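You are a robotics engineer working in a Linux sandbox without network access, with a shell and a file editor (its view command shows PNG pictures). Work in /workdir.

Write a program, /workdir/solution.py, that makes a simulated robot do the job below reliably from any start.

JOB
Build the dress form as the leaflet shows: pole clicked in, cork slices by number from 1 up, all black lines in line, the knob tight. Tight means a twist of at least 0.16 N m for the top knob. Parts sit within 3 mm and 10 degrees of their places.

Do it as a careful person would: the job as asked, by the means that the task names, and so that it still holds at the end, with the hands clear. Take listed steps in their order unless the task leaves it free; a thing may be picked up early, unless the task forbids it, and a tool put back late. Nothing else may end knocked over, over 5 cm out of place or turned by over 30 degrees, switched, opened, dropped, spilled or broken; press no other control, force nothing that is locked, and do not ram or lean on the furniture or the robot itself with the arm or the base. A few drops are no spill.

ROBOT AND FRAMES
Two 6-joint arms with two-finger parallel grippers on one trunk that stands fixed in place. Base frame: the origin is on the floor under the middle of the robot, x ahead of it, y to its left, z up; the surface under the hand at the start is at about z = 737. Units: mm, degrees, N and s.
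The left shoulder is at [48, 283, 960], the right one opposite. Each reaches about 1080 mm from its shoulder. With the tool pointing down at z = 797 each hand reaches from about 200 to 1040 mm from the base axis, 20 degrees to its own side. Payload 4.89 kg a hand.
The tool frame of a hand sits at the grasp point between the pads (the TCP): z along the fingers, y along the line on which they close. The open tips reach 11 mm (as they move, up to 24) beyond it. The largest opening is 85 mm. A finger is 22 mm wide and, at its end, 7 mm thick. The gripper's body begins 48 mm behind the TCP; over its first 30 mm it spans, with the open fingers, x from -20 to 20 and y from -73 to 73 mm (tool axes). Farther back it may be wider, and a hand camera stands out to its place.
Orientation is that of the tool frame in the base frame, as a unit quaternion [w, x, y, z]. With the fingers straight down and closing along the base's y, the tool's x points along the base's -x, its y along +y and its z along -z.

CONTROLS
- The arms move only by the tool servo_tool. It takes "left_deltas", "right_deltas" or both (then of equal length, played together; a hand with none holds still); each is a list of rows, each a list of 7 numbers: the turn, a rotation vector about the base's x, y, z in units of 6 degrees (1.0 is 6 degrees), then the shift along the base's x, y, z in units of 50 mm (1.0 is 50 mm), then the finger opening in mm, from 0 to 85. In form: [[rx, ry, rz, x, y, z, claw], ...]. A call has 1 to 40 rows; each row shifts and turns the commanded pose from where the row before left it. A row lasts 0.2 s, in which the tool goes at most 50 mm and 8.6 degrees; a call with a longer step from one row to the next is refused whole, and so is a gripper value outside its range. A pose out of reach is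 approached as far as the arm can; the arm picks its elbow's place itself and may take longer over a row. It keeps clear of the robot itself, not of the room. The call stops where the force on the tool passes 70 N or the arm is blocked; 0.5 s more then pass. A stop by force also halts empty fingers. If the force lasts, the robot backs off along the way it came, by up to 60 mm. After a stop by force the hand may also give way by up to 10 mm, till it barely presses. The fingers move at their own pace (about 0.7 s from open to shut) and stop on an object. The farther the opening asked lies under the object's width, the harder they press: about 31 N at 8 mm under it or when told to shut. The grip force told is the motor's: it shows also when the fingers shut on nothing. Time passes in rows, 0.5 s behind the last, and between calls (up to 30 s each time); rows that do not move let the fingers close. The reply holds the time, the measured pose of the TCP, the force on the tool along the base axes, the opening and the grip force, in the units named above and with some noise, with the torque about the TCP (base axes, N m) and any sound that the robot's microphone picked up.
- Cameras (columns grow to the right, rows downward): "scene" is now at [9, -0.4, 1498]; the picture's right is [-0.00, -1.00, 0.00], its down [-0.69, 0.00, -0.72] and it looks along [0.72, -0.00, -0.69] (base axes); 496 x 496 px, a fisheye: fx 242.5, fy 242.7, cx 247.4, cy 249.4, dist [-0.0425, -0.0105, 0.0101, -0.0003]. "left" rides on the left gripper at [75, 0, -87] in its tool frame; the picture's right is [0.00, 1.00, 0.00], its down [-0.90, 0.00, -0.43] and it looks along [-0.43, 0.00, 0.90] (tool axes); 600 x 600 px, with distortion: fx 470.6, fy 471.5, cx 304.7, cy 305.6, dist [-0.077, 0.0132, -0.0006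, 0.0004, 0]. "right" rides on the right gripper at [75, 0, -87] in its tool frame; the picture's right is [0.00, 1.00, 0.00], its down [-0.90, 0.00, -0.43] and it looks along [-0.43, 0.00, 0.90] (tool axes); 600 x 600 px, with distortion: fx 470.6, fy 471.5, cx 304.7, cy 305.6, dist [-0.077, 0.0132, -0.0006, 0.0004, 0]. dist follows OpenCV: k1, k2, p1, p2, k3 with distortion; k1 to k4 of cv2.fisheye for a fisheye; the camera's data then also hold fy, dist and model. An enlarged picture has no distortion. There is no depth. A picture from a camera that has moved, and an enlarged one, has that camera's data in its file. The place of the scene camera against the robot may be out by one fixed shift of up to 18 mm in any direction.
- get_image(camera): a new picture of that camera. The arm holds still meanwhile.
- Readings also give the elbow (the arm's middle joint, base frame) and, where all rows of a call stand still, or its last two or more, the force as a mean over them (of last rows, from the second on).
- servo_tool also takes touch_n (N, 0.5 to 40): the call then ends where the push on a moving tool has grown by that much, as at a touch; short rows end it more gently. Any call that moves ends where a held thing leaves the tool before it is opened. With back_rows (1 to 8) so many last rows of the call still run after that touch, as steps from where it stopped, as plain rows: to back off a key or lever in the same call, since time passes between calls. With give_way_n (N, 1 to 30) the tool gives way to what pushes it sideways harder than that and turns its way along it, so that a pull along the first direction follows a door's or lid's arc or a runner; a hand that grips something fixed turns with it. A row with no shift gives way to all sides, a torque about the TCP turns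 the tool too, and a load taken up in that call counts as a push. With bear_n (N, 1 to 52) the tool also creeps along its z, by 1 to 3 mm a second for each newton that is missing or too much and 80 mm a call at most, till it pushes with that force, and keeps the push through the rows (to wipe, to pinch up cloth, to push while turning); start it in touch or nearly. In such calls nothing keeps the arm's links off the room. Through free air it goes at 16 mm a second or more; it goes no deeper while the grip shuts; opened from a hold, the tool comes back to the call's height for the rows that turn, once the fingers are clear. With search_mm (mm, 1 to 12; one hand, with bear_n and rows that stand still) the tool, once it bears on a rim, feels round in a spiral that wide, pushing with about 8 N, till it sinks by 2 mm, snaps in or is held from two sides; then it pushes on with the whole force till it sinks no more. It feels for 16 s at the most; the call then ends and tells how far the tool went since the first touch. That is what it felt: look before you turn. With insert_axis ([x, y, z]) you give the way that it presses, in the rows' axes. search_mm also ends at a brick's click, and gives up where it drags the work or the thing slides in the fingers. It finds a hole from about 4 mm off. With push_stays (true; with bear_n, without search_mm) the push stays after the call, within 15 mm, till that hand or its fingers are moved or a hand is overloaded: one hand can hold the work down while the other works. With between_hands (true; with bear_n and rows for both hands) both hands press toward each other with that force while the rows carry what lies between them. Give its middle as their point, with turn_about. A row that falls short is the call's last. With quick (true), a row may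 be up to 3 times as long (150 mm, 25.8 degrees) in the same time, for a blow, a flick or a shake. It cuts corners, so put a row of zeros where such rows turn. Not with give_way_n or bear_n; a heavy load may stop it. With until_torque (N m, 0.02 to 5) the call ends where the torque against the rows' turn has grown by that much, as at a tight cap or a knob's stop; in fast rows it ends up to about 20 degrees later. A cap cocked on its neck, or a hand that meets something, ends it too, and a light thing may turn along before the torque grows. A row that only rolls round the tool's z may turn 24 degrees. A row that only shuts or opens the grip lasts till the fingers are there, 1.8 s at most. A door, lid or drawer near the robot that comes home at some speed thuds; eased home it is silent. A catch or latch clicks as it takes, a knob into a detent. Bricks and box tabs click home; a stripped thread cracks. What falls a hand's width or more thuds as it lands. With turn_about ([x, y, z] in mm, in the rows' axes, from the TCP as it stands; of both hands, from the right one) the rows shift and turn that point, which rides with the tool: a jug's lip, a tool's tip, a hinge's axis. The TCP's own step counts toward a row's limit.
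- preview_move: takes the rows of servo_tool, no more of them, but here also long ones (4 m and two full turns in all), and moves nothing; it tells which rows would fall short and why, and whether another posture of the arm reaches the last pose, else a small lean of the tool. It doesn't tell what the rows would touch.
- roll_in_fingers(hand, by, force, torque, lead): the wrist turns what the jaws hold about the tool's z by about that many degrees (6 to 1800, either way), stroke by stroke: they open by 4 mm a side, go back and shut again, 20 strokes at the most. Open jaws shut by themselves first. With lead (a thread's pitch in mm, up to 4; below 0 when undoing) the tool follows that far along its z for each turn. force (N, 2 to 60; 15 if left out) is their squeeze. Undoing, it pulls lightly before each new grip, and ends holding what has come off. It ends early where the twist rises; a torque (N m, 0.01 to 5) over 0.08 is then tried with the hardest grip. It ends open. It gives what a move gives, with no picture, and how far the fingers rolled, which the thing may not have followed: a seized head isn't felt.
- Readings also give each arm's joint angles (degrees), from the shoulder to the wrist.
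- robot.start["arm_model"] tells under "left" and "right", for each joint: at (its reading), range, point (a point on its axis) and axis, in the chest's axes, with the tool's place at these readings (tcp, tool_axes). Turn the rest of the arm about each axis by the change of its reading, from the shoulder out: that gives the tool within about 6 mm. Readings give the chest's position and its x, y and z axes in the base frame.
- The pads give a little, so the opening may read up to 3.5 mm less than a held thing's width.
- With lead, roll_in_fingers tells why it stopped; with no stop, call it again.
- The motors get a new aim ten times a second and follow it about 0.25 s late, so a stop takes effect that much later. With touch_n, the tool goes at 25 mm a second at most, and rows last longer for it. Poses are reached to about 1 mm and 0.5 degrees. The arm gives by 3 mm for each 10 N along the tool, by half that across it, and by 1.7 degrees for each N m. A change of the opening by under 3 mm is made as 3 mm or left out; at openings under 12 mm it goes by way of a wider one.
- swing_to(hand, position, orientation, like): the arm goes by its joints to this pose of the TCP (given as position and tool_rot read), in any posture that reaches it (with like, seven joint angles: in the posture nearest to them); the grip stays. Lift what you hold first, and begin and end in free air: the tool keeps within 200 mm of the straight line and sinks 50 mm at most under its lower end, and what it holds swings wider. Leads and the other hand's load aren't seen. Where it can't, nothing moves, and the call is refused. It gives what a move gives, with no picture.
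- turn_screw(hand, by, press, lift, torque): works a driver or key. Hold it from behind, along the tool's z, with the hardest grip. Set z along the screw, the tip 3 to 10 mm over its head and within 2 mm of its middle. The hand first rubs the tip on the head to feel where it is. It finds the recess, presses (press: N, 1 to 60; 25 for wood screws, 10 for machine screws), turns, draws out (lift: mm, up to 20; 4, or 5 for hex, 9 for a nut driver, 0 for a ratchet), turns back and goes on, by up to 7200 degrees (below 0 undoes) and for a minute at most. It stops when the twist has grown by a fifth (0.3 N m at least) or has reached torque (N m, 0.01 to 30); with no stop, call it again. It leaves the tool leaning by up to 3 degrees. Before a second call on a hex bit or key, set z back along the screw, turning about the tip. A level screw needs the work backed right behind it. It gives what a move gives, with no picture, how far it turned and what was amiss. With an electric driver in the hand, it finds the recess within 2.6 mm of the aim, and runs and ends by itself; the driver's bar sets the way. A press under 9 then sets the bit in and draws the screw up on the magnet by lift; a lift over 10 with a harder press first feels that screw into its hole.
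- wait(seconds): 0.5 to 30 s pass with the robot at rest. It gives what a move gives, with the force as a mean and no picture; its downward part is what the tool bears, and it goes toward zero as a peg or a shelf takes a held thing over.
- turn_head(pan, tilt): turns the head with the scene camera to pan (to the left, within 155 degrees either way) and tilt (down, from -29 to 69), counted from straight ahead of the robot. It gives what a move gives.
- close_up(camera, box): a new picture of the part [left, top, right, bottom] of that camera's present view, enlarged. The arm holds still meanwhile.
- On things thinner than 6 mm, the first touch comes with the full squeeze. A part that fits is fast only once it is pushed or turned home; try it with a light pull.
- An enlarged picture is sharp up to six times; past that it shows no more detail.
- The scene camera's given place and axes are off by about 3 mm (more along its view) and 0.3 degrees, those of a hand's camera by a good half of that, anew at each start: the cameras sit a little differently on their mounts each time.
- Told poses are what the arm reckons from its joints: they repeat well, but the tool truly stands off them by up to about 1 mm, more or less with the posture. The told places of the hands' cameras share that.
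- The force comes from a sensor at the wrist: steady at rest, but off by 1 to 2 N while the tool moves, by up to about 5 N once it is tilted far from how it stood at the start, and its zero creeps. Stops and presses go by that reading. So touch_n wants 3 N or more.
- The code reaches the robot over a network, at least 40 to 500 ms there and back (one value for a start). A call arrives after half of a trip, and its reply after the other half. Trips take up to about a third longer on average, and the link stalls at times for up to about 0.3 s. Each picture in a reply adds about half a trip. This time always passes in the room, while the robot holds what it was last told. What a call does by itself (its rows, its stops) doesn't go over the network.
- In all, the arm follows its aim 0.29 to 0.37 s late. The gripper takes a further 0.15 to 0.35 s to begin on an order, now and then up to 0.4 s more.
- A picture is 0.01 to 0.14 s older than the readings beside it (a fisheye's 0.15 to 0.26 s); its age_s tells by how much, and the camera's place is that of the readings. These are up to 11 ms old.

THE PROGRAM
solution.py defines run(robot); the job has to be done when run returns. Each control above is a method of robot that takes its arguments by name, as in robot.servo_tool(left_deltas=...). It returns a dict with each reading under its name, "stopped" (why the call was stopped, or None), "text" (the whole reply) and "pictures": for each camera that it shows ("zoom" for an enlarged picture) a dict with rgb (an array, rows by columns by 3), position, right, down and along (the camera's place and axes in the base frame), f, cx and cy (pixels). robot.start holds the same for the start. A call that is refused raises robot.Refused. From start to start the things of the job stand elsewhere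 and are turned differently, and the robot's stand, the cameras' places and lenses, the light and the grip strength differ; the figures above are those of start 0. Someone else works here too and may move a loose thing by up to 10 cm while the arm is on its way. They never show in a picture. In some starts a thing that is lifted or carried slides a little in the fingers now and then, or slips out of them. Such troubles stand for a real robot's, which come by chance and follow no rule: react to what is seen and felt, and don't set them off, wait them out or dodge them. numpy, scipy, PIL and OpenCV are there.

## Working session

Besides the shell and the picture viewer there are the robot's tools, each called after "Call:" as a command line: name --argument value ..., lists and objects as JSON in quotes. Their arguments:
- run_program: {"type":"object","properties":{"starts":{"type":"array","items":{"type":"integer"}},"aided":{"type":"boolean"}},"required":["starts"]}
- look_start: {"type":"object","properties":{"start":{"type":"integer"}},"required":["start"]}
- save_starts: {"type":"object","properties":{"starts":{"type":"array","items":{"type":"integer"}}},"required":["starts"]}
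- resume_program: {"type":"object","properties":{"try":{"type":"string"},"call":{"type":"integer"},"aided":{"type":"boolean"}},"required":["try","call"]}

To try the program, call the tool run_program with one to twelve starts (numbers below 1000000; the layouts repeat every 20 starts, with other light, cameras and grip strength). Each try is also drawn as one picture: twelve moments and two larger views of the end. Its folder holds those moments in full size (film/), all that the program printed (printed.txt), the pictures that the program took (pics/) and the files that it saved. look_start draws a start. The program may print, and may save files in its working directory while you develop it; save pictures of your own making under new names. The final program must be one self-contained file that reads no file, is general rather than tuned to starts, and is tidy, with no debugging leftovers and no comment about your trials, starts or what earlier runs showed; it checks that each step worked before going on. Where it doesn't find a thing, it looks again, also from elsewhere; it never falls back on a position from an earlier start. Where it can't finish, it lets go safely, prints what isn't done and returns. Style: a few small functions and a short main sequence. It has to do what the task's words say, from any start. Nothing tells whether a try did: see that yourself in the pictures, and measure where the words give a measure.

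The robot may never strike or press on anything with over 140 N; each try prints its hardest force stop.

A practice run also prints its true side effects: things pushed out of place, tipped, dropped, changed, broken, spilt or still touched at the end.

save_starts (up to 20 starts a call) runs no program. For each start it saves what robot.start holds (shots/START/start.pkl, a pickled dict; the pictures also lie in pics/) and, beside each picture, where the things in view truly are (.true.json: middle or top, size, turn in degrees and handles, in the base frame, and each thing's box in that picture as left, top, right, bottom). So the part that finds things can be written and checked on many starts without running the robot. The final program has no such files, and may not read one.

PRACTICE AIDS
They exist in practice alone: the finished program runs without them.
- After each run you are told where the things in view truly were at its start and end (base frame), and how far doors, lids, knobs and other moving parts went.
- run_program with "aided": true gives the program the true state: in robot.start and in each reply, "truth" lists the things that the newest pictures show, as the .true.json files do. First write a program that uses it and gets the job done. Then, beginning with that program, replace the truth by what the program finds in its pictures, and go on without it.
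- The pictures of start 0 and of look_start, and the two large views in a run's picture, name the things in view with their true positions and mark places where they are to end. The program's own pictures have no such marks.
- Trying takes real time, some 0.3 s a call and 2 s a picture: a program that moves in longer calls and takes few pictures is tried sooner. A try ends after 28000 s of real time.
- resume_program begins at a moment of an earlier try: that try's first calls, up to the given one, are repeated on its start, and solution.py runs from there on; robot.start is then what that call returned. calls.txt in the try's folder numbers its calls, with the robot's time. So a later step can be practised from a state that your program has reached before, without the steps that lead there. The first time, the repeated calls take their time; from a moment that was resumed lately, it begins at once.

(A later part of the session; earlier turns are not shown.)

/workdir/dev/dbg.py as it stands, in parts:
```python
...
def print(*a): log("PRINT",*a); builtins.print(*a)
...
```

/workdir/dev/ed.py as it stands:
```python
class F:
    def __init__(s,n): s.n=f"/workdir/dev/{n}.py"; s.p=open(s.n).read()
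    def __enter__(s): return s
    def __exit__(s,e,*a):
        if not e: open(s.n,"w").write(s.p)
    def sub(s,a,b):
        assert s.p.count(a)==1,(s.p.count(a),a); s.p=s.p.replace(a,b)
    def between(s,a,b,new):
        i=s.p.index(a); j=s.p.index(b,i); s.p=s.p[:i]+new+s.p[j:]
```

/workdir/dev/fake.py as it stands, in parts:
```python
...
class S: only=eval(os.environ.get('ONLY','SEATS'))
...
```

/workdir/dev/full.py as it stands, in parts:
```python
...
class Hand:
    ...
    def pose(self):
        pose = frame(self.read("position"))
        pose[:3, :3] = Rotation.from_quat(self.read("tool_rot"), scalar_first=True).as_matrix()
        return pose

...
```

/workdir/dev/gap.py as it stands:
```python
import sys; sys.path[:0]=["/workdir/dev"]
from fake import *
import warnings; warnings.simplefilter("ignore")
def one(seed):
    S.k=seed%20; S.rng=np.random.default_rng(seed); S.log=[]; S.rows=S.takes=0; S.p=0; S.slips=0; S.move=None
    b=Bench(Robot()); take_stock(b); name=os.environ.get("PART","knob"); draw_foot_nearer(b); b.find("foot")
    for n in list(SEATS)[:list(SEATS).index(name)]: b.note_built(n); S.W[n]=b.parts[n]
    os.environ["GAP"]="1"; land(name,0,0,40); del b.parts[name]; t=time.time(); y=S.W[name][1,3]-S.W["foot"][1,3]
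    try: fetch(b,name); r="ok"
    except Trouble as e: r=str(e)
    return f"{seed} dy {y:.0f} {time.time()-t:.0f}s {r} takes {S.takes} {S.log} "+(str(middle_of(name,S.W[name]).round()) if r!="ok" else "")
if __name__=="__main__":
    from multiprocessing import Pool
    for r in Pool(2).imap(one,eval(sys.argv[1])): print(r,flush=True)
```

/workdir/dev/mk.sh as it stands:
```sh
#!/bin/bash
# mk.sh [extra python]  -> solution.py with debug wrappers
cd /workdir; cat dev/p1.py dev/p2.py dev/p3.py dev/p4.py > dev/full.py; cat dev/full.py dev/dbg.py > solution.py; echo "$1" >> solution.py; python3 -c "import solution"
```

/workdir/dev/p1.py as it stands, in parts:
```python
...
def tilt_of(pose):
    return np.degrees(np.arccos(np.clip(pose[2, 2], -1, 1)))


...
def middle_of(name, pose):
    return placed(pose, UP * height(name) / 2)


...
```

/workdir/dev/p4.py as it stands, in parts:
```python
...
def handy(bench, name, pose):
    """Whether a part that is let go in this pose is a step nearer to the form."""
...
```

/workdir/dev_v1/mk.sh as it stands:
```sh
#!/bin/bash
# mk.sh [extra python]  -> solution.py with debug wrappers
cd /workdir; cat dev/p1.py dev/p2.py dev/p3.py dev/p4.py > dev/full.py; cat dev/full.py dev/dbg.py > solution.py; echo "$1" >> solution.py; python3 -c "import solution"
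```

```bash
cd /workdir && cat dev/p1.py
```

```text
"""Builds the dress form: pole, collar, cork slices 1 to 11, neck piece and knob.

Parts are found by fitting their outlines to the pictures. Every pose is a 4 x 4 matrix in the
base frame (mm). A part's own frame lies in the middle of its slot on its lower face, with x
along the slot, z up and the black line towards -y.
"""
from collections import namedtuple
from contextlib import contextmanager, suppress
from functools import cache
from itertools import pairwise, product

import cv2
import numpy as np
from scipy.sparse.csgraph import dijkstra
from scipy.spatial import cKDTree
from scipy.spatial.transform import Rotation

# ---------------------------------------------------------------- geometry

UP = np.array([0.0, 0.0, 1.0])


def frame(place=(0, 0, 0), yaw=0, pitch=0, roll=0):
    pose = np.eye(4)
    pose[:3, :3] = Rotation.from_euler("ZYX", [yaw, pitch, roll], degrees=True).as_matrix()
    pose[:3, 3] = place
    return pose


def moved(pose, shift):
    pose = pose.copy()
    pose[:3, 3] += shift
    return pose


def turned(pose, turn, pivot):
    change = frame(pivot)
    change[:3, :3] = Rotation.from_rotvec(turn, degrees=True).as_matrix()
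    return change @ moved(pose, -pivot)


def placed(pose, points):
    return np.asarray(points) @ pose[:3, :3].T + pose[:3, 3]


def yaw_of(pose):
    return np.degrees(np.arctan2(pose[1, 0], pose[0, 0]))


def tilt_of(pose):
    return np.degrees(np.arccos(np.clip(pose[2, 2], -1, 1)))


def wrapped(angle):
    return (angle + 180) % 360 - 180


def unit(vectors):
    return vectors / (np.linalg.norm(vectors, axis=-1, keepdims=True) + 1e-9)


def ring(z, side, front=None, back=None, power=2):
    """A level oval that reaches so far to the sides, front and back; a high power squares it."""
    angles = np.linspace(0, 2 * np.pi, 48, endpoint=False)
    c, s = np.cos(angles), np.sin(angles)
    r = (abs(c) ** power + abs(s) ** power) ** (-1 / power)
    return np.c_[side * r * c, np.where(s < 0, front or side, back or side) * r * s, np.full(48, z)]


def oblong(z, half, near, far):
    return np.array([[-half, near, z], [half, near, z], [half, far, z], [-half, far, z]], float)


def beads(polygon, gap):
    """Evenly spaced points round a closed polygon, and its direction at each of them."""
    sides = np.roll(polygon, -1, 0) - polygon
    ends = np.cumsum(np.linalg.norm(sides, axis=1))
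    gap = min(gap, ends[-1] / 24)
    way = np.arange(gap / 2, ends[-1], gap)
    i = np.searchsorted(ends, way)
    return polygon[i] + sides[i] - unit(sides[i]) * (ends[i] - way)[:, None], unit(sides[i])


# ---------------------------------------------------------------- the parts of the kit

SLICES = tuple(range(1, 12))
SLOT = 7.3, 4.3  # half length and half width
# The body's cross sections from the hips up (side, front, back); a slice lies between two.
SECTIONS = [(46, 26, 29.9), (44.9, 26.3, 31.4), (43, 25.8, 30.6), (38, 24.3, 26), (32.5, 22.3, 21.7),
            (30.9, 22, 19.9), (33.9, 24.5, 21.5), (37.4, 29.9, 22.9), (39.5, 33.6, 23.8),
            (41.8, 28.2, 23.7), (46.4, 20.8, 21.2), (27.2, 16.2, 16.7)]
# The other parts, as the arguments of their rings from the bottom up.
PROFILES = {"collar": [(0, 15.4), (1, 16), (35, 16), (36, 15)],
            "neck": [(0, 12.8), (1, 13.5), (21, 13.5), (22, 13.3)],
            "knob": [(0, 12.7), (1, 13.5), (15, 13.5), (19, 11.6), (22, 9.5), (24, 3)],
            "foot": [(0, 65), (8, 65), (17, 23), (40, 17)],
            "block": [(0, 20, 20, 20, 7.5), (30, 20, 20, 20, 7.5)],
            "pole": [(0, 7, 4, 4, 40), (249, 7, 4, 4, 40), (256, 3), (268, 3)],
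            "pole end": [(0, 7, 4, 4, 40), (25, 7, 4, 4, 40)],
            "pole top": [(0, 7, 4, 4, 40), (71, 7, 4, 4, 40), (78, 3), (90, 3)],
            "pin": [(0, 7, 4, 4, 40), (19, 3)]}
# Outlines of the printed figures, in fifths of a millimetre.
FIGURES = {
    ".": "0,16 0,1 15,1 15,16",
    "0": "21,84 7,80 0,68 0,15 7,4 21,0 35,4 42,15 42,68 35,80/21,70 25,67 25,18 21,14 16,18 16,67",
    "1": "16,83 0,71 0,61 10,63 10,1 26,1 26,83",
    "2": "12,84 2,74 0,52 16,52 17,66 21,69 26,67 26,56 23,46 2,18 0,1 42,1 42,16 19,16 42,48 "
         "43,71 32,83",
    "3": "25,84 10,81 2,74 0,59 16,59 21,70 26,63 25,56 18,52 17,40 23,37 25,30 23,15 17,16 "
         "16,32 0,31 2,8 14,0 33,3 41,14 41,36 36,46 41,54 42,69 38,79",
    "4": "16,83 0,27 0,14 24,14 25,1 41,1 41,14 45,14 45,27 41,27 41,83/24,71 25,27 14,27",
    "5": "2,82 2,40 15,40 19,47 25,46 25,17 21,15 17,18 15,31 0,31 1,11 10,2 27,0 37,6 42,18 "
         "42,45 36,57 26,61 17,57 17,68 40,68 40,82",
    "6": "20,84 7,80 1,67 0,24 2,11 8,3 21,0 35,3 42,16 42,40 34,51 16,50 16,68 24,71 28,60 "
         "41,60 41,74 34,81/21,39 26,35 26,18 22,14 16,17 16,34",
    "7": "41,83 0,83 0,69 24,69 8,27 3,1 21,1 26,30 41,68",
    "8": "20,84 5,80 0,70 0,56 5,47 0,38 0,16 7,4 21,0 35,4 41,16 41,39 36,47 41,55 41,71 35,81"
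         "/21,40 26,36 26,19 21,15 16,19 16,37/21,71 27,62 21,51 15,62",
    "9": "20,84 9,81 2,72 0,53 3,38 12,32 26,35 26,18 22,15 18,16 16,25 1,25 2,11 8,3 20,0 35,3 "
         "42,16 43,58 40,75 32,82/18,69 25,67 26,50 20,46 17,52"}
MATERIALS = {"foot": "dark", "collar": "dark", "knob": "dark", "neck": "white", "pole": "white",
             "block": "cork"}
# For each material, a mix of red, green and blue in which it stands out from boards and mat.
TINTS = {"cork": (1, 0, -1), "dark": (1, -1.6, 0.5), "white": (1, 0, 0), "metal": (0, 0, 0)}


def label(name):
    return f"slice {name}" if name in SLICES else f"the {name}"


def material(name):
    return "cork" if name in SLICES else MATERIALS.get(name, "metal")


def printed(number, z):
    """The outlines of a slice's number on both sides of its slot."""
    outlines, x = [], 0
    for figure in str(number) + "." * (number in (6, 9)):
        loops = [np.array([p.split(",") for p in loop.split()], float) / 5 + (x, -8.4)
                 for loop in FIGURES[figure].split("/")]
        outlines += [np.c_[loop, np.full(len(loop), z)] for loop in loops]
        x = loops[0][:, 0].max() + 1.1
    middle = {4: 22.5, 5: 21, 11: 17}.get(number, 23)
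    return [loop + (side * middle - (x - 1.1) / 2, 0, 0) for side in (-1, 1) for loop in outlines]


@cache
def shape(name):
    """A part's rings from the bottom up, and the outlines of its dark marks."""
    a, b = SLOT
    if name in SLICES:
        rings = [ring(0, *SECTIONS[name - 1], 2.4), ring(16, *SECTIONS[name], 2.4)]
        line = oblong(16, 1.5, rings[1][:, 1].min(), -6.2)
        return np.array(rings), [oblong(16, a, -b, b), line, *printed(name, 16)]
    rings = np.array([ring(*section) for section in PROFILES[name]])
    top = rings[-1, 0, 2]
    marks = [oblong(top, a + 1.3, -b - 1.3, b + 1.3), oblong(top - 1.4, a, -b, b)]
    if name == "foot":
        marks.append(oblong(16.7, 1.5, -48, -25))
    return rings, marks if name in ("foot", "block", "collar", "neck") else []


def body(name):
    return shape(name)[0].reshape(-1, 3)


def height(name):
    return body(name)[:, 2].max()


def middle_of(name, pose):
    return placed(pose, UP * height(name) / 2)


def radius_of(name):
    return np.linalg.norm(body(name) - UP * height(name) / 2, axis=1).max()


def overturned(name, pose):
    return pose @ frame(UP * height(name), 0, 180)


def resting(name, place, yaw, pitch=0, spin=0):
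    """The pose of a part that rests on a place: spun about its axis, tipped, then turned."""
    pose = frame(yaw=yaw, pitch=pitch) @ frame(yaw=spin)
    return moved(pose, place - np.r_[middle_of(name, pose)[:2], placed(pose, body(name))[:, 2].min()])


def tilts_after_fall(name):
    return [180] if name in SLICES else {"collar": [90], "neck": [90], "knob": [90, 130, 163]}.get(name, [])


def ways_to_rest(name, place, tilt):
    """The poses with this tilt in which a part may rest on a place."""
    if name in SLICES or name == "foot":
        yaws = range(0, 360, 15)
    elif name == "knob":
        yaws = range(0, 360 if tilt else 1, 20)
    else:
        yaws = range(0, 180, 20 if tilt else 30)
    return [resting(name, place, yaw, tilt) for yaw in yaws]


# ---------------------------------------------------------------- fitting parts to pictures

# What a fit may change: shifts along x, y and z, then turns about them.
ANY_WAY, UPRIGHT, ON_LEVEL = (1, 1, 1, 1, 1, 1), (1, 1, 1, 0, 0, 1), (1, 1, 0, 0, 0, 1)


def score_of(fit):
    return fit[0]


def sampled(image, pixels, outside=np.nan):
    return cv2.remap(image, pixels.astype(np.float32), None, cv2.INTER_LINEAR,
                     borderValue=(np.ones(3) * outside).tolist())


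def outlines_of(mask):
    return cv2.findContours(np.uint8(mask), cv2.RETR_EXTERNAL, cv2.CHAIN_APPROX_SIMPLE)[0]


class View:
    """An undistorted picture with its camera."""

    def __init__(self, picture, camera_error=0):
        self.rgb = cv2.GaussianBlur(picture["rgb"].astype(np.float32), (0, 0), 1.0)
        self.eye, self.f = np.add(picture["position"], camera_error), picture["f"]
        lens = [[self.f, 0, picture["cx"]], [0, self.f, picture["cy"]], [0, 0, 1]]
        self.lens = np.array(lens) @ [picture["right"], picture["down"], picture["along"]]
        dy, dx = np.gradient(cv2.GaussianBlur(self.rgb, (0, 0), 1.0), axis=(0, 1))
        grain = np.dstack([(dx * dx - dy * dy).sum(2), (2 * dx * dy).sum(2)])
        self.grain = grain / (np.linalg.norm(grain, axis=2, keepdims=True) + 12) ** 0.8

    def pixels(self, points):
        q = (points - self.eye) @ self.lens.T
        return (q[..., :2] / q[..., 2:]).astype(np.float32)

    def scale(self, point):
        """Pixels to the millimetre at a point."""
        return self.f / ((point - self.eye) @ self.lens[2])

    def on_level(self, pixels, level):
        rays = np.c_[pixels, np.ones(len(pixels))] @ np.linalg.inv(self.lens).T
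        return self.eye + rays * (level - self.eye[2]) / rays[:, 2:]

    def colours(self, points):
        return sampled(self.rgb, self.pixels(points)[None], 0)[0]

    def is_lookalike(self, name, pose):
        """Whether the outline deceives: a number shows on a supposed underside, a supposed knob
        is the white neck piece, or the knob's hole tells that it rests another way."""
        tilt, middle = tilt_of(pose), middle_of(name, pose)
        if name in SLICES and tilt > 90:
            reds = self.colours(placed(pose, np.outer(np.r_[-26:-12, 12:26], (1, 0, 0))))[:, 0]
            return reds.min() < 0.7 * reds.max()
        if name != "knob":
            return False
        reds = self.colours(middle + np.vstack([ring(10, radius) for radius in (1, 3, 5, 7, 8)]))[:, 0]
        darkest = np.percentile(reds, 3) / (np.percentile(reds, 75) + 1)
        white = np.median(self.colours(middle + ring(0, 8))) > 140
        return white or (darkest > 0.4 if tilt > 150 else darkest < 0.17 and tilt < 110)

    def lying_pole(self, level):
        """The ends (the one at the pin last) and the width of the pole's shiny top face, or None."""
        bars = []
        for least in range(80, 250, 10):
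            for outline in outlines_of(self.rgb.min(2) > least):
                spots = np.float32(self.on_level(outline[:, 0], level)[:, :2])
                middle, sides, angle = cv2.minAreaRect(spots)
                if 235 < max(sides) < 280 and min(sides) < 20 and cv2.contourArea(spots) > 1200:
                    heading = angle + 90 * (sides[1] > sides[0])
                    bars.append((frame((*middle, level), heading), max(sides), cv2.contourArea(spots)))
        if not bars:
            return None
        middle, length, area = bars[len(bars) // 3]
        ends = [middle @ frame(yaw=half) @ frame((length / 2, 0, 0)) for half in (0, 180)]
        return np.array(sorted(ends, key=self.stub_beyond))[:, :3, 3], area / length

    def stub_beyond(self, end):
        """How clearly something narrow sticks out along the x axis of a pose."""
        strips = [[(x, y, -3) for x in range(5, 12)] for y in (-8, 0, 8)]
        left, middle, right = (self.colours(placed(end, strip)) for strip in strips)
        return np.median(((middle - left) * (middle - right)).sum(1))

    def edges(self, name, pose):
        """Points on the part's visible edges, their directions, and which lie round dark marks."""
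        rings, marks = shape(name)
        hull = cv2.convexHull(self.pixels(placed(pose, body(name))), returnPoints=False)[:, 0]
        loops = [body(name)[hull]]
        if (marks or name == "pin") and tilt_of(pose) < 60:
            loops += [rings[-1], *marks]
        elif tilt_of(pose) > 120:
            hole = marks[0] - 15 * UP if marks else ring(0, 4.1)
            loops += [rings[0], hole[::-1]]
        points, ways = zip(*[beads(loop, 1.3 if i > 1 else 2) for i, loop in enumerate(loops)])
        dark = np.concatenate([np.full(len(p), i > 1) for i, p in enumerate(points)])
        return placed(pose, np.vstack(points)), np.vstack(ways) @ pose[:3, :3].T, dark

    def slide(self, name, poses, reach):
        """Shifts each pose, level and by up to reach, to where edges and colour match best."""
        middle = middle_of(name, poses[0])
        centre, scale = self.pixels(middle), self.scale(middle)
        size = int(radius_of(name) * 1.2) + 4
        steps = np.arange(-size - reach, size + reach + 1) * scale
        grid = np.dstack(np.meshgrid(steps, steps)) + centre
        grain = sampled(cv2.GaussianBlur(self.grain, (0, 0), 1.2 * scale), grid, 0)
        tint = sampled(self.rgb, grid, self.rgb.mean((0, 1))) @ TINTS[material(name)]
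        edge_matches, tint_matches = [], []
        for pose in poses:
            points, ways, _ = self.edges(name, pose)
            dx, dy = unit(self.pixels(points + ways) - self.pixels(points)).T
            at = np.int32(np.rint((self.pixels(points) - centre) / scale + size).clip(0, 2 * size))
            lines = np.zeros((2 * size + 1, 2 * size + 1, 2), np.float32)
            filled = cv2.fillPoly(lines[..., 0].copy(), [cv2.convexHull(at)], 1)
            lines[at[:, 1], at[:, 0]] = np.c_[dy * dy - dx * dx, -2 * dx * dy] / len(at) ** 0.5
            edge_matches.append(cv2.matchTemplate(grain, lines, cv2.TM_CCORR))
            tint_matches.append(cv2.matchTemplate(np.float32(tint), filled, cv2.TM_CCOEFF_NORMED))
        found = []
        for pose, match in zip(poses, edge_matches / (np.max(edge_matches) + 1e-6) + tint_matches):
            _, best, _, (u, v) = cv2.minMaxLoc(match)
            spot, = self.on_level([grid[v + size, u + size]], middle[2])
            found.append((best, moved(pose, spot - middle)))
        return [pose for _, pose in sorted(found, key=score_of, reverse=True)]

    def misses(self, points, ways, dark, reach):
        """For each edge point: its normal, how far along that the picture's edge is, how clear."""
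        pixels, scale = self.pixels(points), self.scale(points.mean(0))
        normals = unit(self.pixels(points + ways) - pixels)[:, None, ::-1] * (-1, 1)
        steps = np.linspace(-reach, reach, 31) * scale
        probes = pixels[:, None] + normals * steps[:, None]
        rise = np.nan_to_num(sampled(self.rgb, probes + normals) - sampled(self.rgb, probes - normals))
        rise = np.where(dark[:, None], rise.sum(2) / 1.7, np.linalg.norm(rise, axis=2))
        best = (rise * (1 - 0.5 * (steps / steps[-1]) ** 2)).argmax(1)[:, None]
        top = np.take_along_axis(rise, best, 1)
        peak = np.maximum(rise - 0.6 * top, 0) * (abs(steps - steps[best]) < 3) + 1e-9
        clear = np.clip(top[:, 0] / 4 - 0.5, 0, 1)
        return normals[:, 0] / scale, peak @ steps / peak.sum(1) / scale, clear

    def refine(self, name, pose, free):
        """Pulls a pose onto the picture's edges. Gives the share of edges that fit, and the pose."""
        coarse = max(1.0, 2 / self.scale(pose[:3, 3]))
        for reach in np.geomspace(3, 0.8, 7) * coarse:
            points, ways, dark = self.edges(name, pose)
            normals, miss, clear = self.misses(points, ways, dark, reach)
            middle = points.mean(0)
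            nudges = [*np.eye(3), *np.cross(np.radians(np.eye(3))[:, None], points - middle)]
            effect = np.array([((self.pixels(points + nudge) - self.pixels(points)) * normals).sum(1)
                               for nudge in nudges]).T * free
            step = np.zeros(6)
            for spread in reach * np.array([1, 0.5, 0.25, 0.2]):
                weighted = effect.T * clear / (1 + ((miss - effect @ step) / spread) ** 2) ** 2
                step = np.linalg.solve(weighted @ effect + 0.05 * reach * np.eye(6), weighted @ miss)
            pose = moved(turned(pose, step[3:], middle), step[:3])
        points, ways, dark = self.edges(name, pose)
        normals, miss, clear = self.misses(points, ways, dark, coarse)
        if not dark.any():
            pixels = self.pixels(points)
            inward = unit(normals * ((self.pixels(middle) - pixels) * normals).sum(1, keepdims=True))
            probes = pixels + np.multiply.outer((3, -3), inward) * self.scale(middle)
            inside, outside = sampled(self.rgb, probes)
            if material(name) == "metal":
                stands_out = np.linalg.norm(inside - outside, axis=1) > 10
            else:
                stands_out = (inside - outside) @ TINTS[material(name)] > 2
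            clear = clear * np.where(stands_out, 1, 0.4)
        return np.average(clear / (1 + (miss / 0.35 / coarse) ** 4), weights=1 + dark), pose

    def fit(self, name, guesses, reach, free=ANY_WAY):
        """The best fit of a part from some guesses of its pose, as a score and a pose."""
        starts = self.slide(name, guesses, reach)[:4 if name in SLICES else 24]
        best = max((self.refine(name, pose, free) for pose in starts + guesses[:1]), key=score_of)
        if name in SLICES and free is ANY_WAY and best[0] < 0.7:
            for pose, tilt in product(starts, ((18, 0, 0), (-18, 0, 0), (0, 15, 0), (0, -15, 0))):
                start = pose @ turned(np.eye(4), tilt, 16 * UP)
                best = max(best, self.refine(name, start, free), key=score_of)
        for nudge, sign in product(np.diag([3, 3, 0, 14, 14, 0]) * free, (1, -1)):
            if best[0] < (0.85 if name in SLICES else 0.6) and nudge.any():
                start = turned(best[1], sign * nudge[3:], placed(best[1], UP * height(name)))
                best = max(best, self.refine(name, moved(start, sign * nudge[:3]), free), key=score_of)
        return best
```

```bash
cd /workdir && cat dev/fake.py; timeout 500 python3 dev/gap.py "[0,1]"
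```

```text
"""Kinematic stand-in for the robot: tests the planning on true layouts, with random mishaps."""
import sys,glob,json,pickle,os,time,warnings; sys.path[:0]=["/workdir/dev","/workdir"]; os.environ["OMP_NUM_THREADS"]=os.environ["OPENBLAS_NUM_THREADS"]="1"
import full; from full import *; from util import load
cv2.setNumThreads(1)
SIZES=[(92,58),(90,58),(86,56),(76,50),(65,44),(68,46),(75,53),(79,57),(84,57),(93,52),(93,42)]
def layout(k):
    f=f"/workdir/dev/lay/{k}.pkl"
    if os.path.exists(f): return pickle.load(open(f,"rb"))
    from show import fits,pic
    for d in sorted(glob.glob("/workdir/runs/*_start*")):
        if int(d.split("start")[1])%20==k and os.path.exists(d+"/fits.pkl"):
            R=fits(d); L=open(d+"/log.txt").read(); s=L[L.index("STOCK table"):].split("\n")[0]
            table=float(s.split()[2]); err=np.array(s.split("[")[1].split("]")[0].split(),float); W={}
            end=min(r[0] for r in R if r[1]=="calibrate")
            for n in sorted({r[0] for r in R if r[0]<end and r[1]!="take_stock"}):
                r=max((r for r in R if r[0]==n),key=lambda r:r[3])
                if r[2] in SURE and r[3]>SURE[r[2]]: W.setdefault(r[2],r[4])
            n=[r[0] for r in R if r[1]=="take_stock"][0]; V=[View(pic(d,i),err) for i in (n-2,n-1,n)]
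            G=np.dstack([CHART,np.full(CHART.shape[:2],table+10)]); A=colour_areas(np.max([sampled(v.rgb,v.pixels(G),0) for v in V],0))
            os.makedirs("/workdir/dev/lay",exist_ok=True); out=(table,W,A,room_points(A,table)); pickle.dump(out,open(f,"wb")); return out
class Robot:
    Refused=KeyboardInterrupt; start={}
    def roll_in_fingers(s,hand,**k): return {**S.h[hand].reading,"fingers rolled":2100,"stopped":"torque asked"}
class S: only=eval(os.environ.get('ONLY','SEATS'))
def put(h,pose,w=None):
    w=h.reading.get(h.name+"_grip_width",85) if w is None else w
    h.reading={h.name+"_position":pose[:3,3]+S.rng.normal(0,.3,3),h.name+"_tool_rot":Rotation.from_matrix(pose[:3,:3]).as_quat(scalar_first=True),h.name+"_grip_width":w,h.name+"_ft_force":[0,0,0],h.name+"_mean force":[0,0,0],"text":"snap","stopped":None}
def land(name,xy,mode,spread):
    if os.environ.get("GAP") and spread==40:
        b=S.b; R=b.room[b.room[:,2]<b.table+15]; y=S.W["foot"][1,3]-S.rng.uniform(0,200)*(1 if name=="knob" else -1); R=R[np.argsort(abs(R[:,1]-y)+.2*abs(R[:,0]-S.W["foot"][0,3]-220))[:12]]
        S.W[name]=resting(name,np.array([R[:,0].min()-17,y,b.table]),S.rng.uniform(0,360),S.rng.choice(tilts_after_fall(name))); S.slips=0; S.log.append(f"gap {R[:,0].min()-17:.0f} {y:.0f}"); return
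    b=S.b; others=cKDTree(np.vstack([b.room]+[placed(p,skin(n)) for n,p in S.W.items() if n!=name]))
    for i in range(3000):
        at=xy+S.rng.uniform(-1,1,2)*(spread+i/10); spot=np.r_[at,b.ground(at)]
        pose=resting(name,spot,S.rng.uniform(0,360),*mode); P=placed(pose,skin(name))
        up=(b.ground(P)-P[:,2]).max(); pose=moved(pose,UP*up)
        if b.areas["table"][cells(P)].all() and up<1+10*(name=="pole") and others.query(P+UP*up)[0].min()>3: S.W[name]=pose; return
    raise RuntimeError("no landing")
def play(h,poses,**k):
    S.rows+=len(poses)+3; sp=h.arm_balls(np.array(poses))[1].min()
    if sp<-5.5: S.log.append(f"reach {sp:.0f} in {sys._getframe(2).f_code.co_name}")
    put(h,poses[-1],None if h.load else h.claw); h.heard_click=True
    if h.load and len(poses)>5 and not k and S.slips and S.rng.random()<S.p*(1+3*(h.load=='pole')) and h.load in S.only:
        i=S.rng.integers(len(poses)-2); put(h,poses[i],0); n=h.load; h.load=None; S.slips-=1
        mode=(90,int(90*S.rng.integers(2))) if n=="pole" else (0,) if S.rng.random()<.3 else (180,) if n in SLICES else (int(S.rng.choice([130,163])),) if n=='knob' and S.rng.random()<.6 else (90,)
        land(n,poses[i][:2,3],mode,40); S.log.append(f"slip {n} {mode}"); raise Trouble("slip")
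def feel(h,goal,n): play(h,[goal],touch=1); return 0
def lower(h,level): play(h,[moved(h.pose,UP*(level-(h.pose@h.held)[2,3]))],touch=1); return 0
def open_to(h,w):
    if h.load:
        p=h.pose@h.held; n=h.load; who=sys._getframe(2).f_code.co_name
        if who=="set_down":
            m=middle_of(n,p)
            if 45<tilt_of(p)<80: at=m-30*unit(p[:3,2]*(1,1,0)); p=resting(n,np.r_[at[:2],S.b.ground(at)],yaw_of(p))
            elif n=='knob' and tilt_of(p)>170: p=resting(n,np.r_[m[:2],S.b.ground(m)],S.rng.uniform(0,360),163)
            else: p=moved(p,UP*(S.b.ground(m)-placed(p,body(n))[:,2].min()))
            if n not in SLICES and tilt_of(S.was)>45>tilt_of(p): p=p@frame(yaw=S.rng.uniform(0,180))
        S.W[n]=p
    h.load,h.claw=None,min(float(w),85); L=sys._getframe(1).f_locals
    if w==0: S.was=S.W.pop(L["name"]); S.takes+=1
    put(h,h.pose,L["grip"].width-.7 if w==0 else h.claw)
def sight(h,name,guess,reach,free,least):
    if sys._getframe(1).f_code.co_name=="check_seated" and np.linalg.norm((S.W[name]-guess)[:3,3])>8: raise Trouble("x")
    if sys._getframe(1).f_code.co_name!="second_look" or name=="block": return guess
    if name==S.move: S.move=None; land(name,S.W[name][:2,3],(0,) if tilt_of(S.W[name])<45 else (90,),70); S.log.append(f"moved {name}"); raise Trouble("moved")
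    return guess
def survey(b):
    for h in b.hands: b.park(h)
def search(b,name,*a):
    if b.glance(middle_of(name,S.W[name]),50) is None: return
    b.parts[name]=b.settled(name,S.W[name])
def take_stock(b):
    S.b=b; S.h={h.name:h for h in b.hands}; b.table,W,b.areas,_=layout(S.k); b.room=room_points(b.areas,b.table,np.array([9,0,1498.])); b.parts["foot"]=W["foot"]
    S.W={n:b.settled(n,moved(p,S.rng.normal(0,.7,3))) for n,p in W.items()}; S.W["pole"]=S.W["block"]; b.parts=dict(S.W)
    for h in b.hands: put(h,h.home,85)
_push=full.push
def push(b,name,h,a,e,n):
    S.log.append(f"push {name}"); _push(b,name,h,a,e,n)
    p=moved(S.W[name],(e-a)[:3,3]*.75); P=placed(p,skin(name)); S.W[name]=moved(p,UP*(b.ground(P)-P[:,2]).max()*(name!="foot"))
full.push=push; full.print=lambda s:S.log.append(s) if "slip." not in s and "moved." not in s else 0
Hand.play,Hand.feel,Hand.lower,Hand.open_to,Hand.sight,Hand.look=play,feel,lower,open_to,sight,lambda *a:1
Bench.survey,Bench.search,Bench.take_stock=survey,search,take_stock; Bench.pin_of=lambda *a:None
def trial(seed):
    S.k=seed%20
    if not layout(S.k): return None
    S.rng=np.random.default_rng(seed); S.log=[]; S.rows=S.takes=0; S.p=.12 if len(S.only)>5 else .7; S.slips=3*(seed>=20); S.move=list(SEATS)[1+S.rng.integers(14)] if seed>=20 else None
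    import signal
    def alarm(*a): raise TimeoutError
    if __name__=="__main__": signal.signal(signal.SIGALRM,alarm); signal.alarm(150)
    t=time.time()
    try: full.run(Robot())
    except Exception as e: S.log.append("CRASH "+repr(e))
    signal.alarm(0); ok=len(S.b.built)==15 and all(np.allclose(h.pose[:3,3],h.home[:3,3],atol=10) for h in S.b.hands)
    return ok,f"{seed} {'ok' if ok else 'FAIL'} {time.time()-t:.0f}s rows {S.rows} takes {S.takes} "+"; ".join(dict.fromkeys(l.split(" Not on")[0] for l in S.log))
if __name__=="__main__":
    from multiprocessing import Pool
    n=g=0
    for r in Pool(2).imap(trial,eval(sys.argv[1])):
        if r:
            n+=1; g+=r[0]
            if len(sys.argv)>2 or not r[0] or "Trouble" in r[1] or "reach" in r[1]: print(r[1][:330],flush=True)
    print(g,"of",n)
0 dy -70 3s the knob could not be gripped takes 8 ['gap 909 -99'] [874. -86. 749.]
1 dy -14 5s the knob could not be gripped takes 7 ['gap 804 -124', 'push knob'] [ 778. -133.  757.]
```

```bash
cd /workdir && cat > /tmp/g.py <<'E'
import sys; sys.path[:0]=["/workdir/dev"]
import gap
from gap import *
def wrap(n):
    f=getattr(full,n)
    def g(*a,**k):
        r=f(*a,**k)
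        if n=="place_for_load": print("  place",middle_of(a[1].load,r).round(),"tilt",round(tilt_of(r)),"handy",bool(handy(a[0],a[1].load,r)))
        if n=="take": print("take",a[1],a[2].pose[:3,3].round(),"tooltilt",round(tilt_of(a[2].pose)),"part tilt",round(tilt_of(S.was)),r)
        return r
    setattr(full,n,g)
for n in("place_for_load","take"): wrap(n)
for s in eval(sys.argv[1]): print(gap.one(s)); print("foot",S.W["foot"][:3,3].round())
E
python3 /tmp/g.py "[0,1,18]"
```

```text
take knob [ 904. -106.  779.] tooltilt 163 part tilt 163 True
  place [874. -86. 749.] tilt 163 handy True
take knob [874. -95. 779.] tooltilt 163 part tilt 163 True
  place [874. -86. 749.] tilt 163 handy True
take knob [874. -95. 779.] tooltilt 163 part tilt 163 True
  place [874. -86. 749.] tilt 163 handy True
take knob [874. -95. 779.] tooltilt 163 part tilt 163 True
  place [874. -86. 749.] tilt 163 handy True
take knob [874. -95. 779.] tooltilt 163 part tilt 163 True
  place [874. -86. 749.] tilt 163 handy True
take knob [874. -95. 779.] tooltilt 163 part tilt 163 True
  place [874. -86. 749.] tilt 163 handy True
take knob [874. -95. 779.] tooltilt 163 part tilt 163 True
  place [874. -86. 749.] tilt 163 handy True
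take knob [874. -95. 779.] tooltilt 163 part tilt 163 True
  place [874. -86. 749.] tilt 163 handy True
0 dy -70 4s the knob could not be gripped takes 8 ['gap 909 -99'] [874. -86. 749.]
foot [753. -31. 739.]
take knob [ 788. -167.  772.] tooltilt 180 part tilt 163 True
  place [ 778. -158.  757.] tilt 163 handy True
take knob [ 778. -149.  787.] tooltilt 163 part tilt 163 True
  place [ 778. -134.  757.] tilt 163 handy True
take knob [ 778. -125.  787.] tooltilt 163 part tilt 163 True
  place [ 778. -134.  757.] tilt 163 handy True
take knob [ 778. -125.  787.] tooltilt 163 part tilt 163 True
  place [ 778. -134.  757.] tilt 163 handy True
take knob [ 778. -125.  787.] tooltilt 163 part tilt 163 True
  place [ 778. -134.  757.] tilt 163 handy True
take knob [ 778. -125.  787.] tooltilt 163 part tilt 163 True
  place [ 778. -134.  757.] tilt 163 handy True
take knob [ 778. -124.  787.] tooltilt 163 part tilt 163 True
  place [ 778. -134.  757.] tilt 163 handy True
1 dy -14 5s the knob could not be gripped takes 7 ['gap 804 -124', 'push knob'] [ 778. -133.  757.]
foot [ 611. -108.  742.]
take knob [855. -52. 772.] tooltilt 155 part tilt 163 True
  place [826. -38. 754.] tilt 163 handy True
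take knob [832. -45. 784.] tooltilt 163 part tilt 163 True
  place [826. -38. 754.] tilt 163 handy True
take knob [826. -47. 784.] tooltilt 163 part tilt 163 True
  place [826. -38. 754.] tilt 163 handy True
take knob [826. -48. 784.] tooltilt 163 part tilt 163 True
  place [826. -38. 754.] tilt 163 handy True
take knob [826. -47. 784.] tooltilt 163 part tilt 163 True
  place [826. -38. 754.] tilt 163 handy True
take knob [826. -47. 784.] tooltilt 163 part tilt 163 True
  place [826. -38. 754.] tilt 163 handy True
take knob [826. -47. 784.] tooltilt 163 part tilt 163 True
  place [826. -38. 754.] tilt 163 handy True
take knob [825. -47. 784.] tooltilt 163 part tilt 163 True
  place [826. -38. 754.] tilt 163 handy True
18 dy -73 4s the knob could not be gripped takes 8 ['gap 860 -50'] [826. -38. 754.]
foot [700.  19. 743.]
```

```bash
cd /workdir/dev && cat > /tmp/e.py <<'E'
from ed import F
with F("p4") as f:
    f.sub("""    if name == "knob" and tilt_of(pose) > 100:
        return grip is not None
""","""    if name == "knob" and tilt_of(pose) > 100:
        return grip and grip.pose[:3, 2] @ pose[:3, 2] < 0.9
""")
E
PYTHONPATH=. python3 /tmp/e.py; cd ..; dev/mk.sh; timeout 570 python3 dev/gap.py "range(20)"
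```

```text
0 dy -70 9s ok takes 4 ['gap 909 -99'] 
1 dy -14 9s ok takes 4 ['gap 804 -124', 'push knob'] 
2 dy -76 4s ok takes 4 ['gap 885 -62', 'push knob'] 
3 dy -52 5s ok takes 4 ['gap 958 -139', 'push knob'] 
4 dy -85 1s ok takes 3 ['gap 982 -81'] 
5 dy -75 15s ok takes 3 ['gap 958 -35'] 
6 dy -175 2s ok takes 3 ['gap 901 -160'] 
7 dy -22 6s ok takes 4 ['gap 950 -99'] 
8 dy -40 4s ok takes 3 ['gap 917 -152', 'push knob'] 
9 dy -169 2s ok takes 4 ['gap 812 -116'] 
10 dy -82 5s ok takes 4 ['gap 796 -155'] 
11 dy -163 2s ok takes 3 ['gap 869 -103'] 
12 dy -190 8s ok takes 3 ['gap 844 -35'] 
13 dy -6 14s ok takes 3 ['gap 893 70', 'push knob'] 
14 dy -12 10s ok takes 4 ['gap 966 28', 'push knob'] 
15 dy -67 10s ok takes 4 ['gap 909 -11'] 
16 dy -53 3s ok takes 3 ['gap 893 -61', 'push knob'] 
17 dy -128 10s ok takes 3 ['push foot', 'gap 982 -109'] 
18 dy -73 7s ok takes 4 ['gap 860 -50'] 
19 dy -110 8s ok takes 4 ['gap 852 32'] 
```

```bash
cd /workdir; PART=neck timeout 280 python3 dev/gap.py "range(20)"; timeout 280 python3 dev/fake.py "range(20)"
```

```text
0 dy 58 5s ok takes 3 ['gap 901 36'] 
1 dy 25 8s ok takes 4 ['gap 804 -92', 'push neck'] 
2 dy 79 5s ok takes 4 ['gap 893 92'] 
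3 dy 59 6s ok takes 3 ['gap 958 -29'] 
4 dy 66 4s ok takes 4 ['gap 966 69'] 
5 dy 84 4s ok takes 4 ['gap 958 124', 'push neck'] 
6 dy 162 2s ok takes 4 ['gap 933 176'] 
7 dy 40 6s ok takes 3 ['gap 950 -39', 'push neck'] 
8 dy 56 5s ok takes 3 ['gap 925 -55'] 
9 dy 149 2s ok takes 3 ['gap 844 204'] 
10 dy 102 3s ok takes 4 ['gap 788 28'] 
11 dy 175 1s ok takes 3 ['gap 844 235'] 
12 dy 187 2s ok takes 3 ['gap 820 342', 'push neck'] 
13 dy 16 6s ok takes 3 ['gap 893 92', 'push neck'] 
14 dy 26 3s ok takes 2 ['gap 966 58', 'push neck'] 
15 dy 82 2s ok takes 3 ['gap 893 131'] 
16 dy 73 2s ok takes 3 ['gap 901 66'] 
17 dy 151 6s ok takes 3 ['push foot', 'gap 982 171'] 
18 dy 58 2s ok takes 4 ['gap 852 88'] 
19 dy 92 3s ok takes 3 ['gap 836 235', 'push neck'] 
9 FAIL 142s rows 4922 takes 3 push 2; Trouble with slice 2: slice 2 could not be gripped.; Stopped because slice 2 could not be mounted.
```

```bash
cd /workdir; timeout 570 python3 dev/fake.py "range(20,50)"; awk 'length>105' dev/full.py
```

```text
29 FAIL 150s rows 4710 takes 7 slip pole (90, 0); slip pole (90, 90); push 2; Trouble with slice 2: slice 2 could not be gripped.; CRASH TimeoutError()
    return [180] if name in SLICES else {"collar": [90], "neck": [90], "knob": [90, 130, 163]}.get(name, [])
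```

```bash
cd /workdir; cat dev/f1.py; pkill -f fake.py; timeout 200 python3 dev/f1.py 9 30; grep -n -i "nudge\|push\|shift" runs/021_start49/log.txt | head -20
```

```text
import sys,signal,traceback; sys.path[:0]=["/workdir/dev"]
from fake import *
import warnings; warnings.simplefilter("ignore"); np.set_printoptions(suppress=True,legacy="1.25")
def _p(p): return f"{p[:3,3].round(0)} {Rotation.from_matrix(p[:3,:3]).as_euler('ZYX',degrees=True).round(0)}"
T=[]; t0=time.time()
def wrap(name,o=full):
    f=getattr(o,name)
    def g(*a,**k):
        T.append(" ".join(map(str,[f"{time.time()-t0:.0f}",name]+[_p(x) if isinstance(x,np.ndarray) and x.shape==(4,4) else f"{x.name}:{x.load} {_p(x.pose)}" if isinstance(x,Hand) else f"{x.hand.name} {_p(x.pose)} w{x.width:.0f}/{x.opening:.0f}" if isinstance(x,Grip) else x for x in a if not isinstance(x,Bench)]+([_p(a[0].parts[a[1]])] if name=="shift" else []))))
        try: return f(*a,**k)
        except Trouble as t:
            T.append(f"   !! {name} {t}")
            if len(sys.argv)>3 and sys.argv[3] in str(t): raise SystemExit
            raise
        finally:
            if name=="go" and " go " in T[-1] and "!!" not in T[-1]: T.pop()
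    setattr(o,name,g)
for n in "mount take set_down shift nudge".split(): wrap(n)
wrap("go",Bench)
def alarm(*a): traceback.print_stack(a[1],limit=6); raise SystemExit
signal.signal(signal.SIGALRM,alarm); signal.alarm(70)
try: print(trial(int(sys.argv[1])))
except SystemExit: pass
print("\n".join(T[-int(sys.argv[2]):]))
51 shift 2 [842. 325. 749.] [-97.  -0. -21.]
51 nudge 2
52 shift 2 [850. 370. 749.] [-97.  -0. -21.]
52 nudge 2
53 shift 2 [842. 325. 749.] [-97.  -0. -21.]
53 nudge 2
54 shift 2 [850. 370. 749.] [-97.  -0. -21.]
54 nudge 2
54 shift 2 [842. 325. 749.] [-97.  -0. -21.]
55 nudge 2
55 shift 2 [850. 370. 749.] [-97.  -0. -21.]
56 nudge 2
56 shift 2 [842. 325. 749.] [-97.  -0. -21.]
57 nudge 2
63 shift 2 [850. 370. 749.] [-97.  -0. -21.]
63 nudge 2
64 shift 2 [842. 325. 749.] [-97.  -0. -21.]
64 nudge 2
64 shift 2 [850. 370. 749.] [-97.  -0. -21.]
65 nudge 2
65 shift 2 [842. 325. 749.] [-97.  -0. -21.]
65 nudge 2
66 shift 2 [850. 370. 749.] [-97.  -0. -21.]
66 nudge 2
67 shift 2 [842. 325. 749.] [-97.  -0. -21.]
67 nudge 2
68 shift 2 [850. 370. 749.] [-97.  -0. -21.]
68 nudge 2
69 shift 2 [842. 325. 749.] [-97.  -0. -21.]
69 nudge 2
164:127   279   450 SHIFT 2
165:127   279   450 NUDGE 2
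166:127   279   451 PUSH left:None 2 [846.8 434.3 776. ] [-10. -40. 180.] [836.4 375.2 776. ] [-10. -40. 180.] 6
177:138   310   474 SHIFT 2
281:222   487   615 SHIFT 5
345:274   591   697 SHIFT 7  File "/workdir/dev/full.py", line 763, in go
    route = self.route(hand, goal, balls, 18) or self.route(hand, goal, balls, 7)
  File "/workdir/dev/full.py", line 745, in route
    blocked = [leg for leg in pairwise(way) if not passable(*leg)]
  File "/workdir/dev/full.py", line 740, in <lambda>
    passable = cache(lambda i, j: free(line(nodes[i], nodes[j])))
  File "/workdir/dev/full.py", line 736, in free
    return self.clear(hand, poses, balls, margins)
  File "/workdir/dev/full.py", line 714, in clear
    gaps, _ = self.obstacles(without).query(centres, distance_upper_bound=90)
    def _reshape_dispatcher(a, /, shape=None, order=None, *, newshape=None,
```

```bash
cd /workdir; diff <(cat dev_v3/p4.py) dev/p4.py | head -220
```

```text
40c40,41
<         way = [backed(end, 24 if name == "knob" else 70), *(moved(end, UP * rise) for rise in np.linspace(8, travel, 5))]
---
>         way = [moved(end, UP * rise) for rise in np.linspace(8, travel, 5)]
>         way.append(backed(end, 24 if name == "knob" else 70))
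60c61,62
<         if can_grip(bench, name, grip, margin) and seat_for(bench, hand, name, held, grip.width) is not None:
---
>         if (can_grip(bench, name, grip, margin)
>                 and seat_for(bench, hand, name, held, grip.width) is not None):
80c82,83
<     for slack, lift, spot, tilt, hand in product((18, 9), lifts, poses, tilts, bench.nearest_hands(pose[:3, 3])):
---
>     hands = bench.nearest_hands(pose[:3, 3])
>     for slack, lift, spot, tilt, hand in product((18, 9), lifts, poses, tilts, hands):
87a91,98
> def grip_from_any_side(bench, name, pose):
>     """A grip on a small fallen part that only serves to carry it elsewhere; else None."""
>     if name not in ("neck", "knob") or tilt_of(pose) < 45:
>         return None
>     grip = grip_to_shift(bench, name, frame(middle_of(name, pose) - 13 * UP))
>     return grip and grip._replace(width=np.ptp(placed(pose, body(name)) @ grip.pose[:3, 1]))
> 
> 
91c102
<     return hand.sight(name, pose, 25, freedom(name), SURE[name] - 0.06)
---
>     return hand.sight(name, pose, 25, freedom(name), sure_score(name, pose) - 0.06)
140a152,153
>     if name == "knob" and tilt_of(pose) > 100:
>         return grip and grip.pose[:3, 2] @ pose[:3, 2] < 0.9
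150a164,165
>     elif name in SLICES:
>         turns = product((0, 70, -70, 180), [0])
152,153c167,173
<         turns = product((0, 70, -70, 180) if name in SLICES else (0, 90, -90, 180), [0])
<     pitch, spin = min(turns, key=lambda turn: tilt_of(hand.holding_at(resting(name, 0, 0, *turn))) < 115)
---
>         turns = product((0, 90, -90, tilt_of(hand.pose @ hand.held)), [0])
> 
>     def awkward(turn):
>         pose = hand.holding_at(resting(name, 0, 0, *turn))
>         return tilt_of(pose) < 115, abs(pose[2, 1]) > 0.12
> 
>     pitch, spin = min(turns, key=awkward)
177c197
< def push(bench, hand, name, start, end, newtons):
---
> def push(bench, name, hand, start, end, newtons):
186a207,219
> def stance_to_push(bench, name, tip, bearing):
>     """A hand, and its first and last pose for a push from this place of its tips; else None."""
>     turns = product((0, 20, -20), (0, 20, -10, 10, 40), (90, 270, 0))
>     for (lean, tilt, turn), rise, hand in product(turns, (0, 8), bench.nearest_hands(tip)):
>         start = tool(tip + UP * (rise + abs(tilt) / 6 + abs(lean) / 8), bearing + turn, tilt)
>         start = backed(start @ frame(roll=lean), tip_reach(0))
>         end = moved(start, 60 * frame(yaw=bearing)[:3, 0])
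>         corners = [backed(start, 70), start, end, backed(end, 70)]
>         if all(bench.clear(hand, line(*leg), gripper_balls(0), 3, name) for leg in pairwise(corners)):
>             return hand, start, end
>     return None
> 
> 
190c223,225
<     middle = points.mean(0)
---
>     middle, foot = points.mean(0), bench.parts["foot"][:3, 3]
>     behind_form = middle[0] > foot[0] + 70 and abs(middle - foot)[1] < 300
>     wanted = (middle - foot) * (0, 1, 0) if behind_form else (*HANDY_SPOT, middle[2]) - middle
195,196c230,232
<         uphill = np.any(bench.ground(ahead) > points[:, 2].min() + 6)
<         return room + 15 * way @ unit((*HANDY_SPOT, bench.table) - middle) - 100 * uphill
---
>         uphill = np.any(bench.ground(ahead.mean(1)) > points[:, 2].min() + 6)
>         at_edge = np.ptp(bench.ground(middle + 45 * way + ring(0, 35))) > 0
>         return room + (50 if behind_form else 15) * way @ unit(wanted) - 100 * uphill - 30 * at_edge
198c234,235
<     for bearing in sorted(range(0, 360, 20), key=lambda bearing: -gain(frame(yaw=bearing)[:3, 0])):
---
>     open_table = grown(bench.areas["table"], -30) & ~bench.cluttered()
>     for bearing in sorted(range(0, 360, 10), key=lambda bearing: -gain(frame(yaw=bearing)[:3, 0])):
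201,210c238,242
<         if goal[0] > max(middle[0], EASY_REACH) or not grown(bench.areas["table"], -30)[cells(goal)]:
<             continue
<         behind = middle + way * (((points - middle) @ way).min() - 22)
<         behind[2] = max(bench.ground(behind), bench.ground(middle)) + 21
<         for (turn, tilt), hand in product(((90, 0), (270, 0), (90, 40), (270, 40), (0, 40)), bench.nearest_hands(middle)):
<             start = backed(tool(behind - 5 * UP * (tilt == 0), bearing + turn, tilt), tip_reach(0) - 11)
<             end = moved(start, 60 * way)
<             path = np.vstack([line(backed(start, 70), start), line(start, end), line(end, backed(end, 70))])
<             if bench.clear(hand, path, gripper_balls(0), 3, name):
<                 return push(bench, hand, name, start, end, 6)
---
>         if goal[0] < max(middle[0] + 3, EASY_REACH) and open_table[cells(goal)]:
>             tip = middle + way * (((points - middle) @ way).min() - 22)
>             tip[2] = max(bench.ground(tip), bench.ground(middle)) + 5
>             if stance := stance_to_push(bench, name, tip, bearing):
>                 return push(bench, name, *stance, 6)
221c253
<         grip = close and grip_to_shift(bench, other, pose)
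---
>         grip = close and (grip_to_shift(bench, other, pose) or grip_from_any_side(bench, other, pose))
242c274,275
<             pin_for(bench, grip.hand, seat_for(bench, grip.hand, name, held, grip.width) @ np.linalg.inv(held))
---
>             seat = seat_for(bench, grip.hand, name, held, grip.width)
>             pin_for(bench, grip.hand, seat @ np.linalg.inv(held))
260c293
<         push(bench, hand, "foot", start, moved(start, (-48, 0, 0)), 35)
---
>         push(bench, "foot", hand, start, moved(start, (-48, 0, 0)), 35)
364c397
<     rolled = 0
---
>     rolled, lead = 0, 1 if by > 0 else -1
366c399
<         hand.reading = bench.robot.roll_in_fingers(hand=hand.name, by=by, lead=1 if by > 0 else -1, **options)
---
>         hand.reading = bench.robot.roll_in_fingers(hand=hand.name, by=by, lead=lead, **options)
377c410,411
<     bench.go(hand, moved(above, 40 * above[:3, 1] * np.sign(above[:3, 1] @ (hand.shoulder - above[:3, 3]))))
---
>     aside = above[:3, 1] * np.sign(above[:3, 1] @ (hand.shoulder - above[:3, 3]))
>     bench.go(hand, moved(above, 40 * aside))
402c436,437
<     for hand, pose in sorted(product(bench.hands, poses), key=lambda pair: len(line(pair[0].pose, pair[1]))):
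---
>     choices = product(bench.hands, poses)
>     for hand, pose in sorted(choices, key=lambda pair: len(line(pair[0].pose, pair[1]))):
440,443c475,479
<         with suppress(Trouble):
<             if hand.load:
<                 set_down(bench, hand)
<             bench.park(hand)
---
>         for _ in range(2):
>             with suppress(Trouble, bench.robot.Refused):
>                 if hand.load:
>                     set_down(bench, hand)
>                 bench.park(hand)
```

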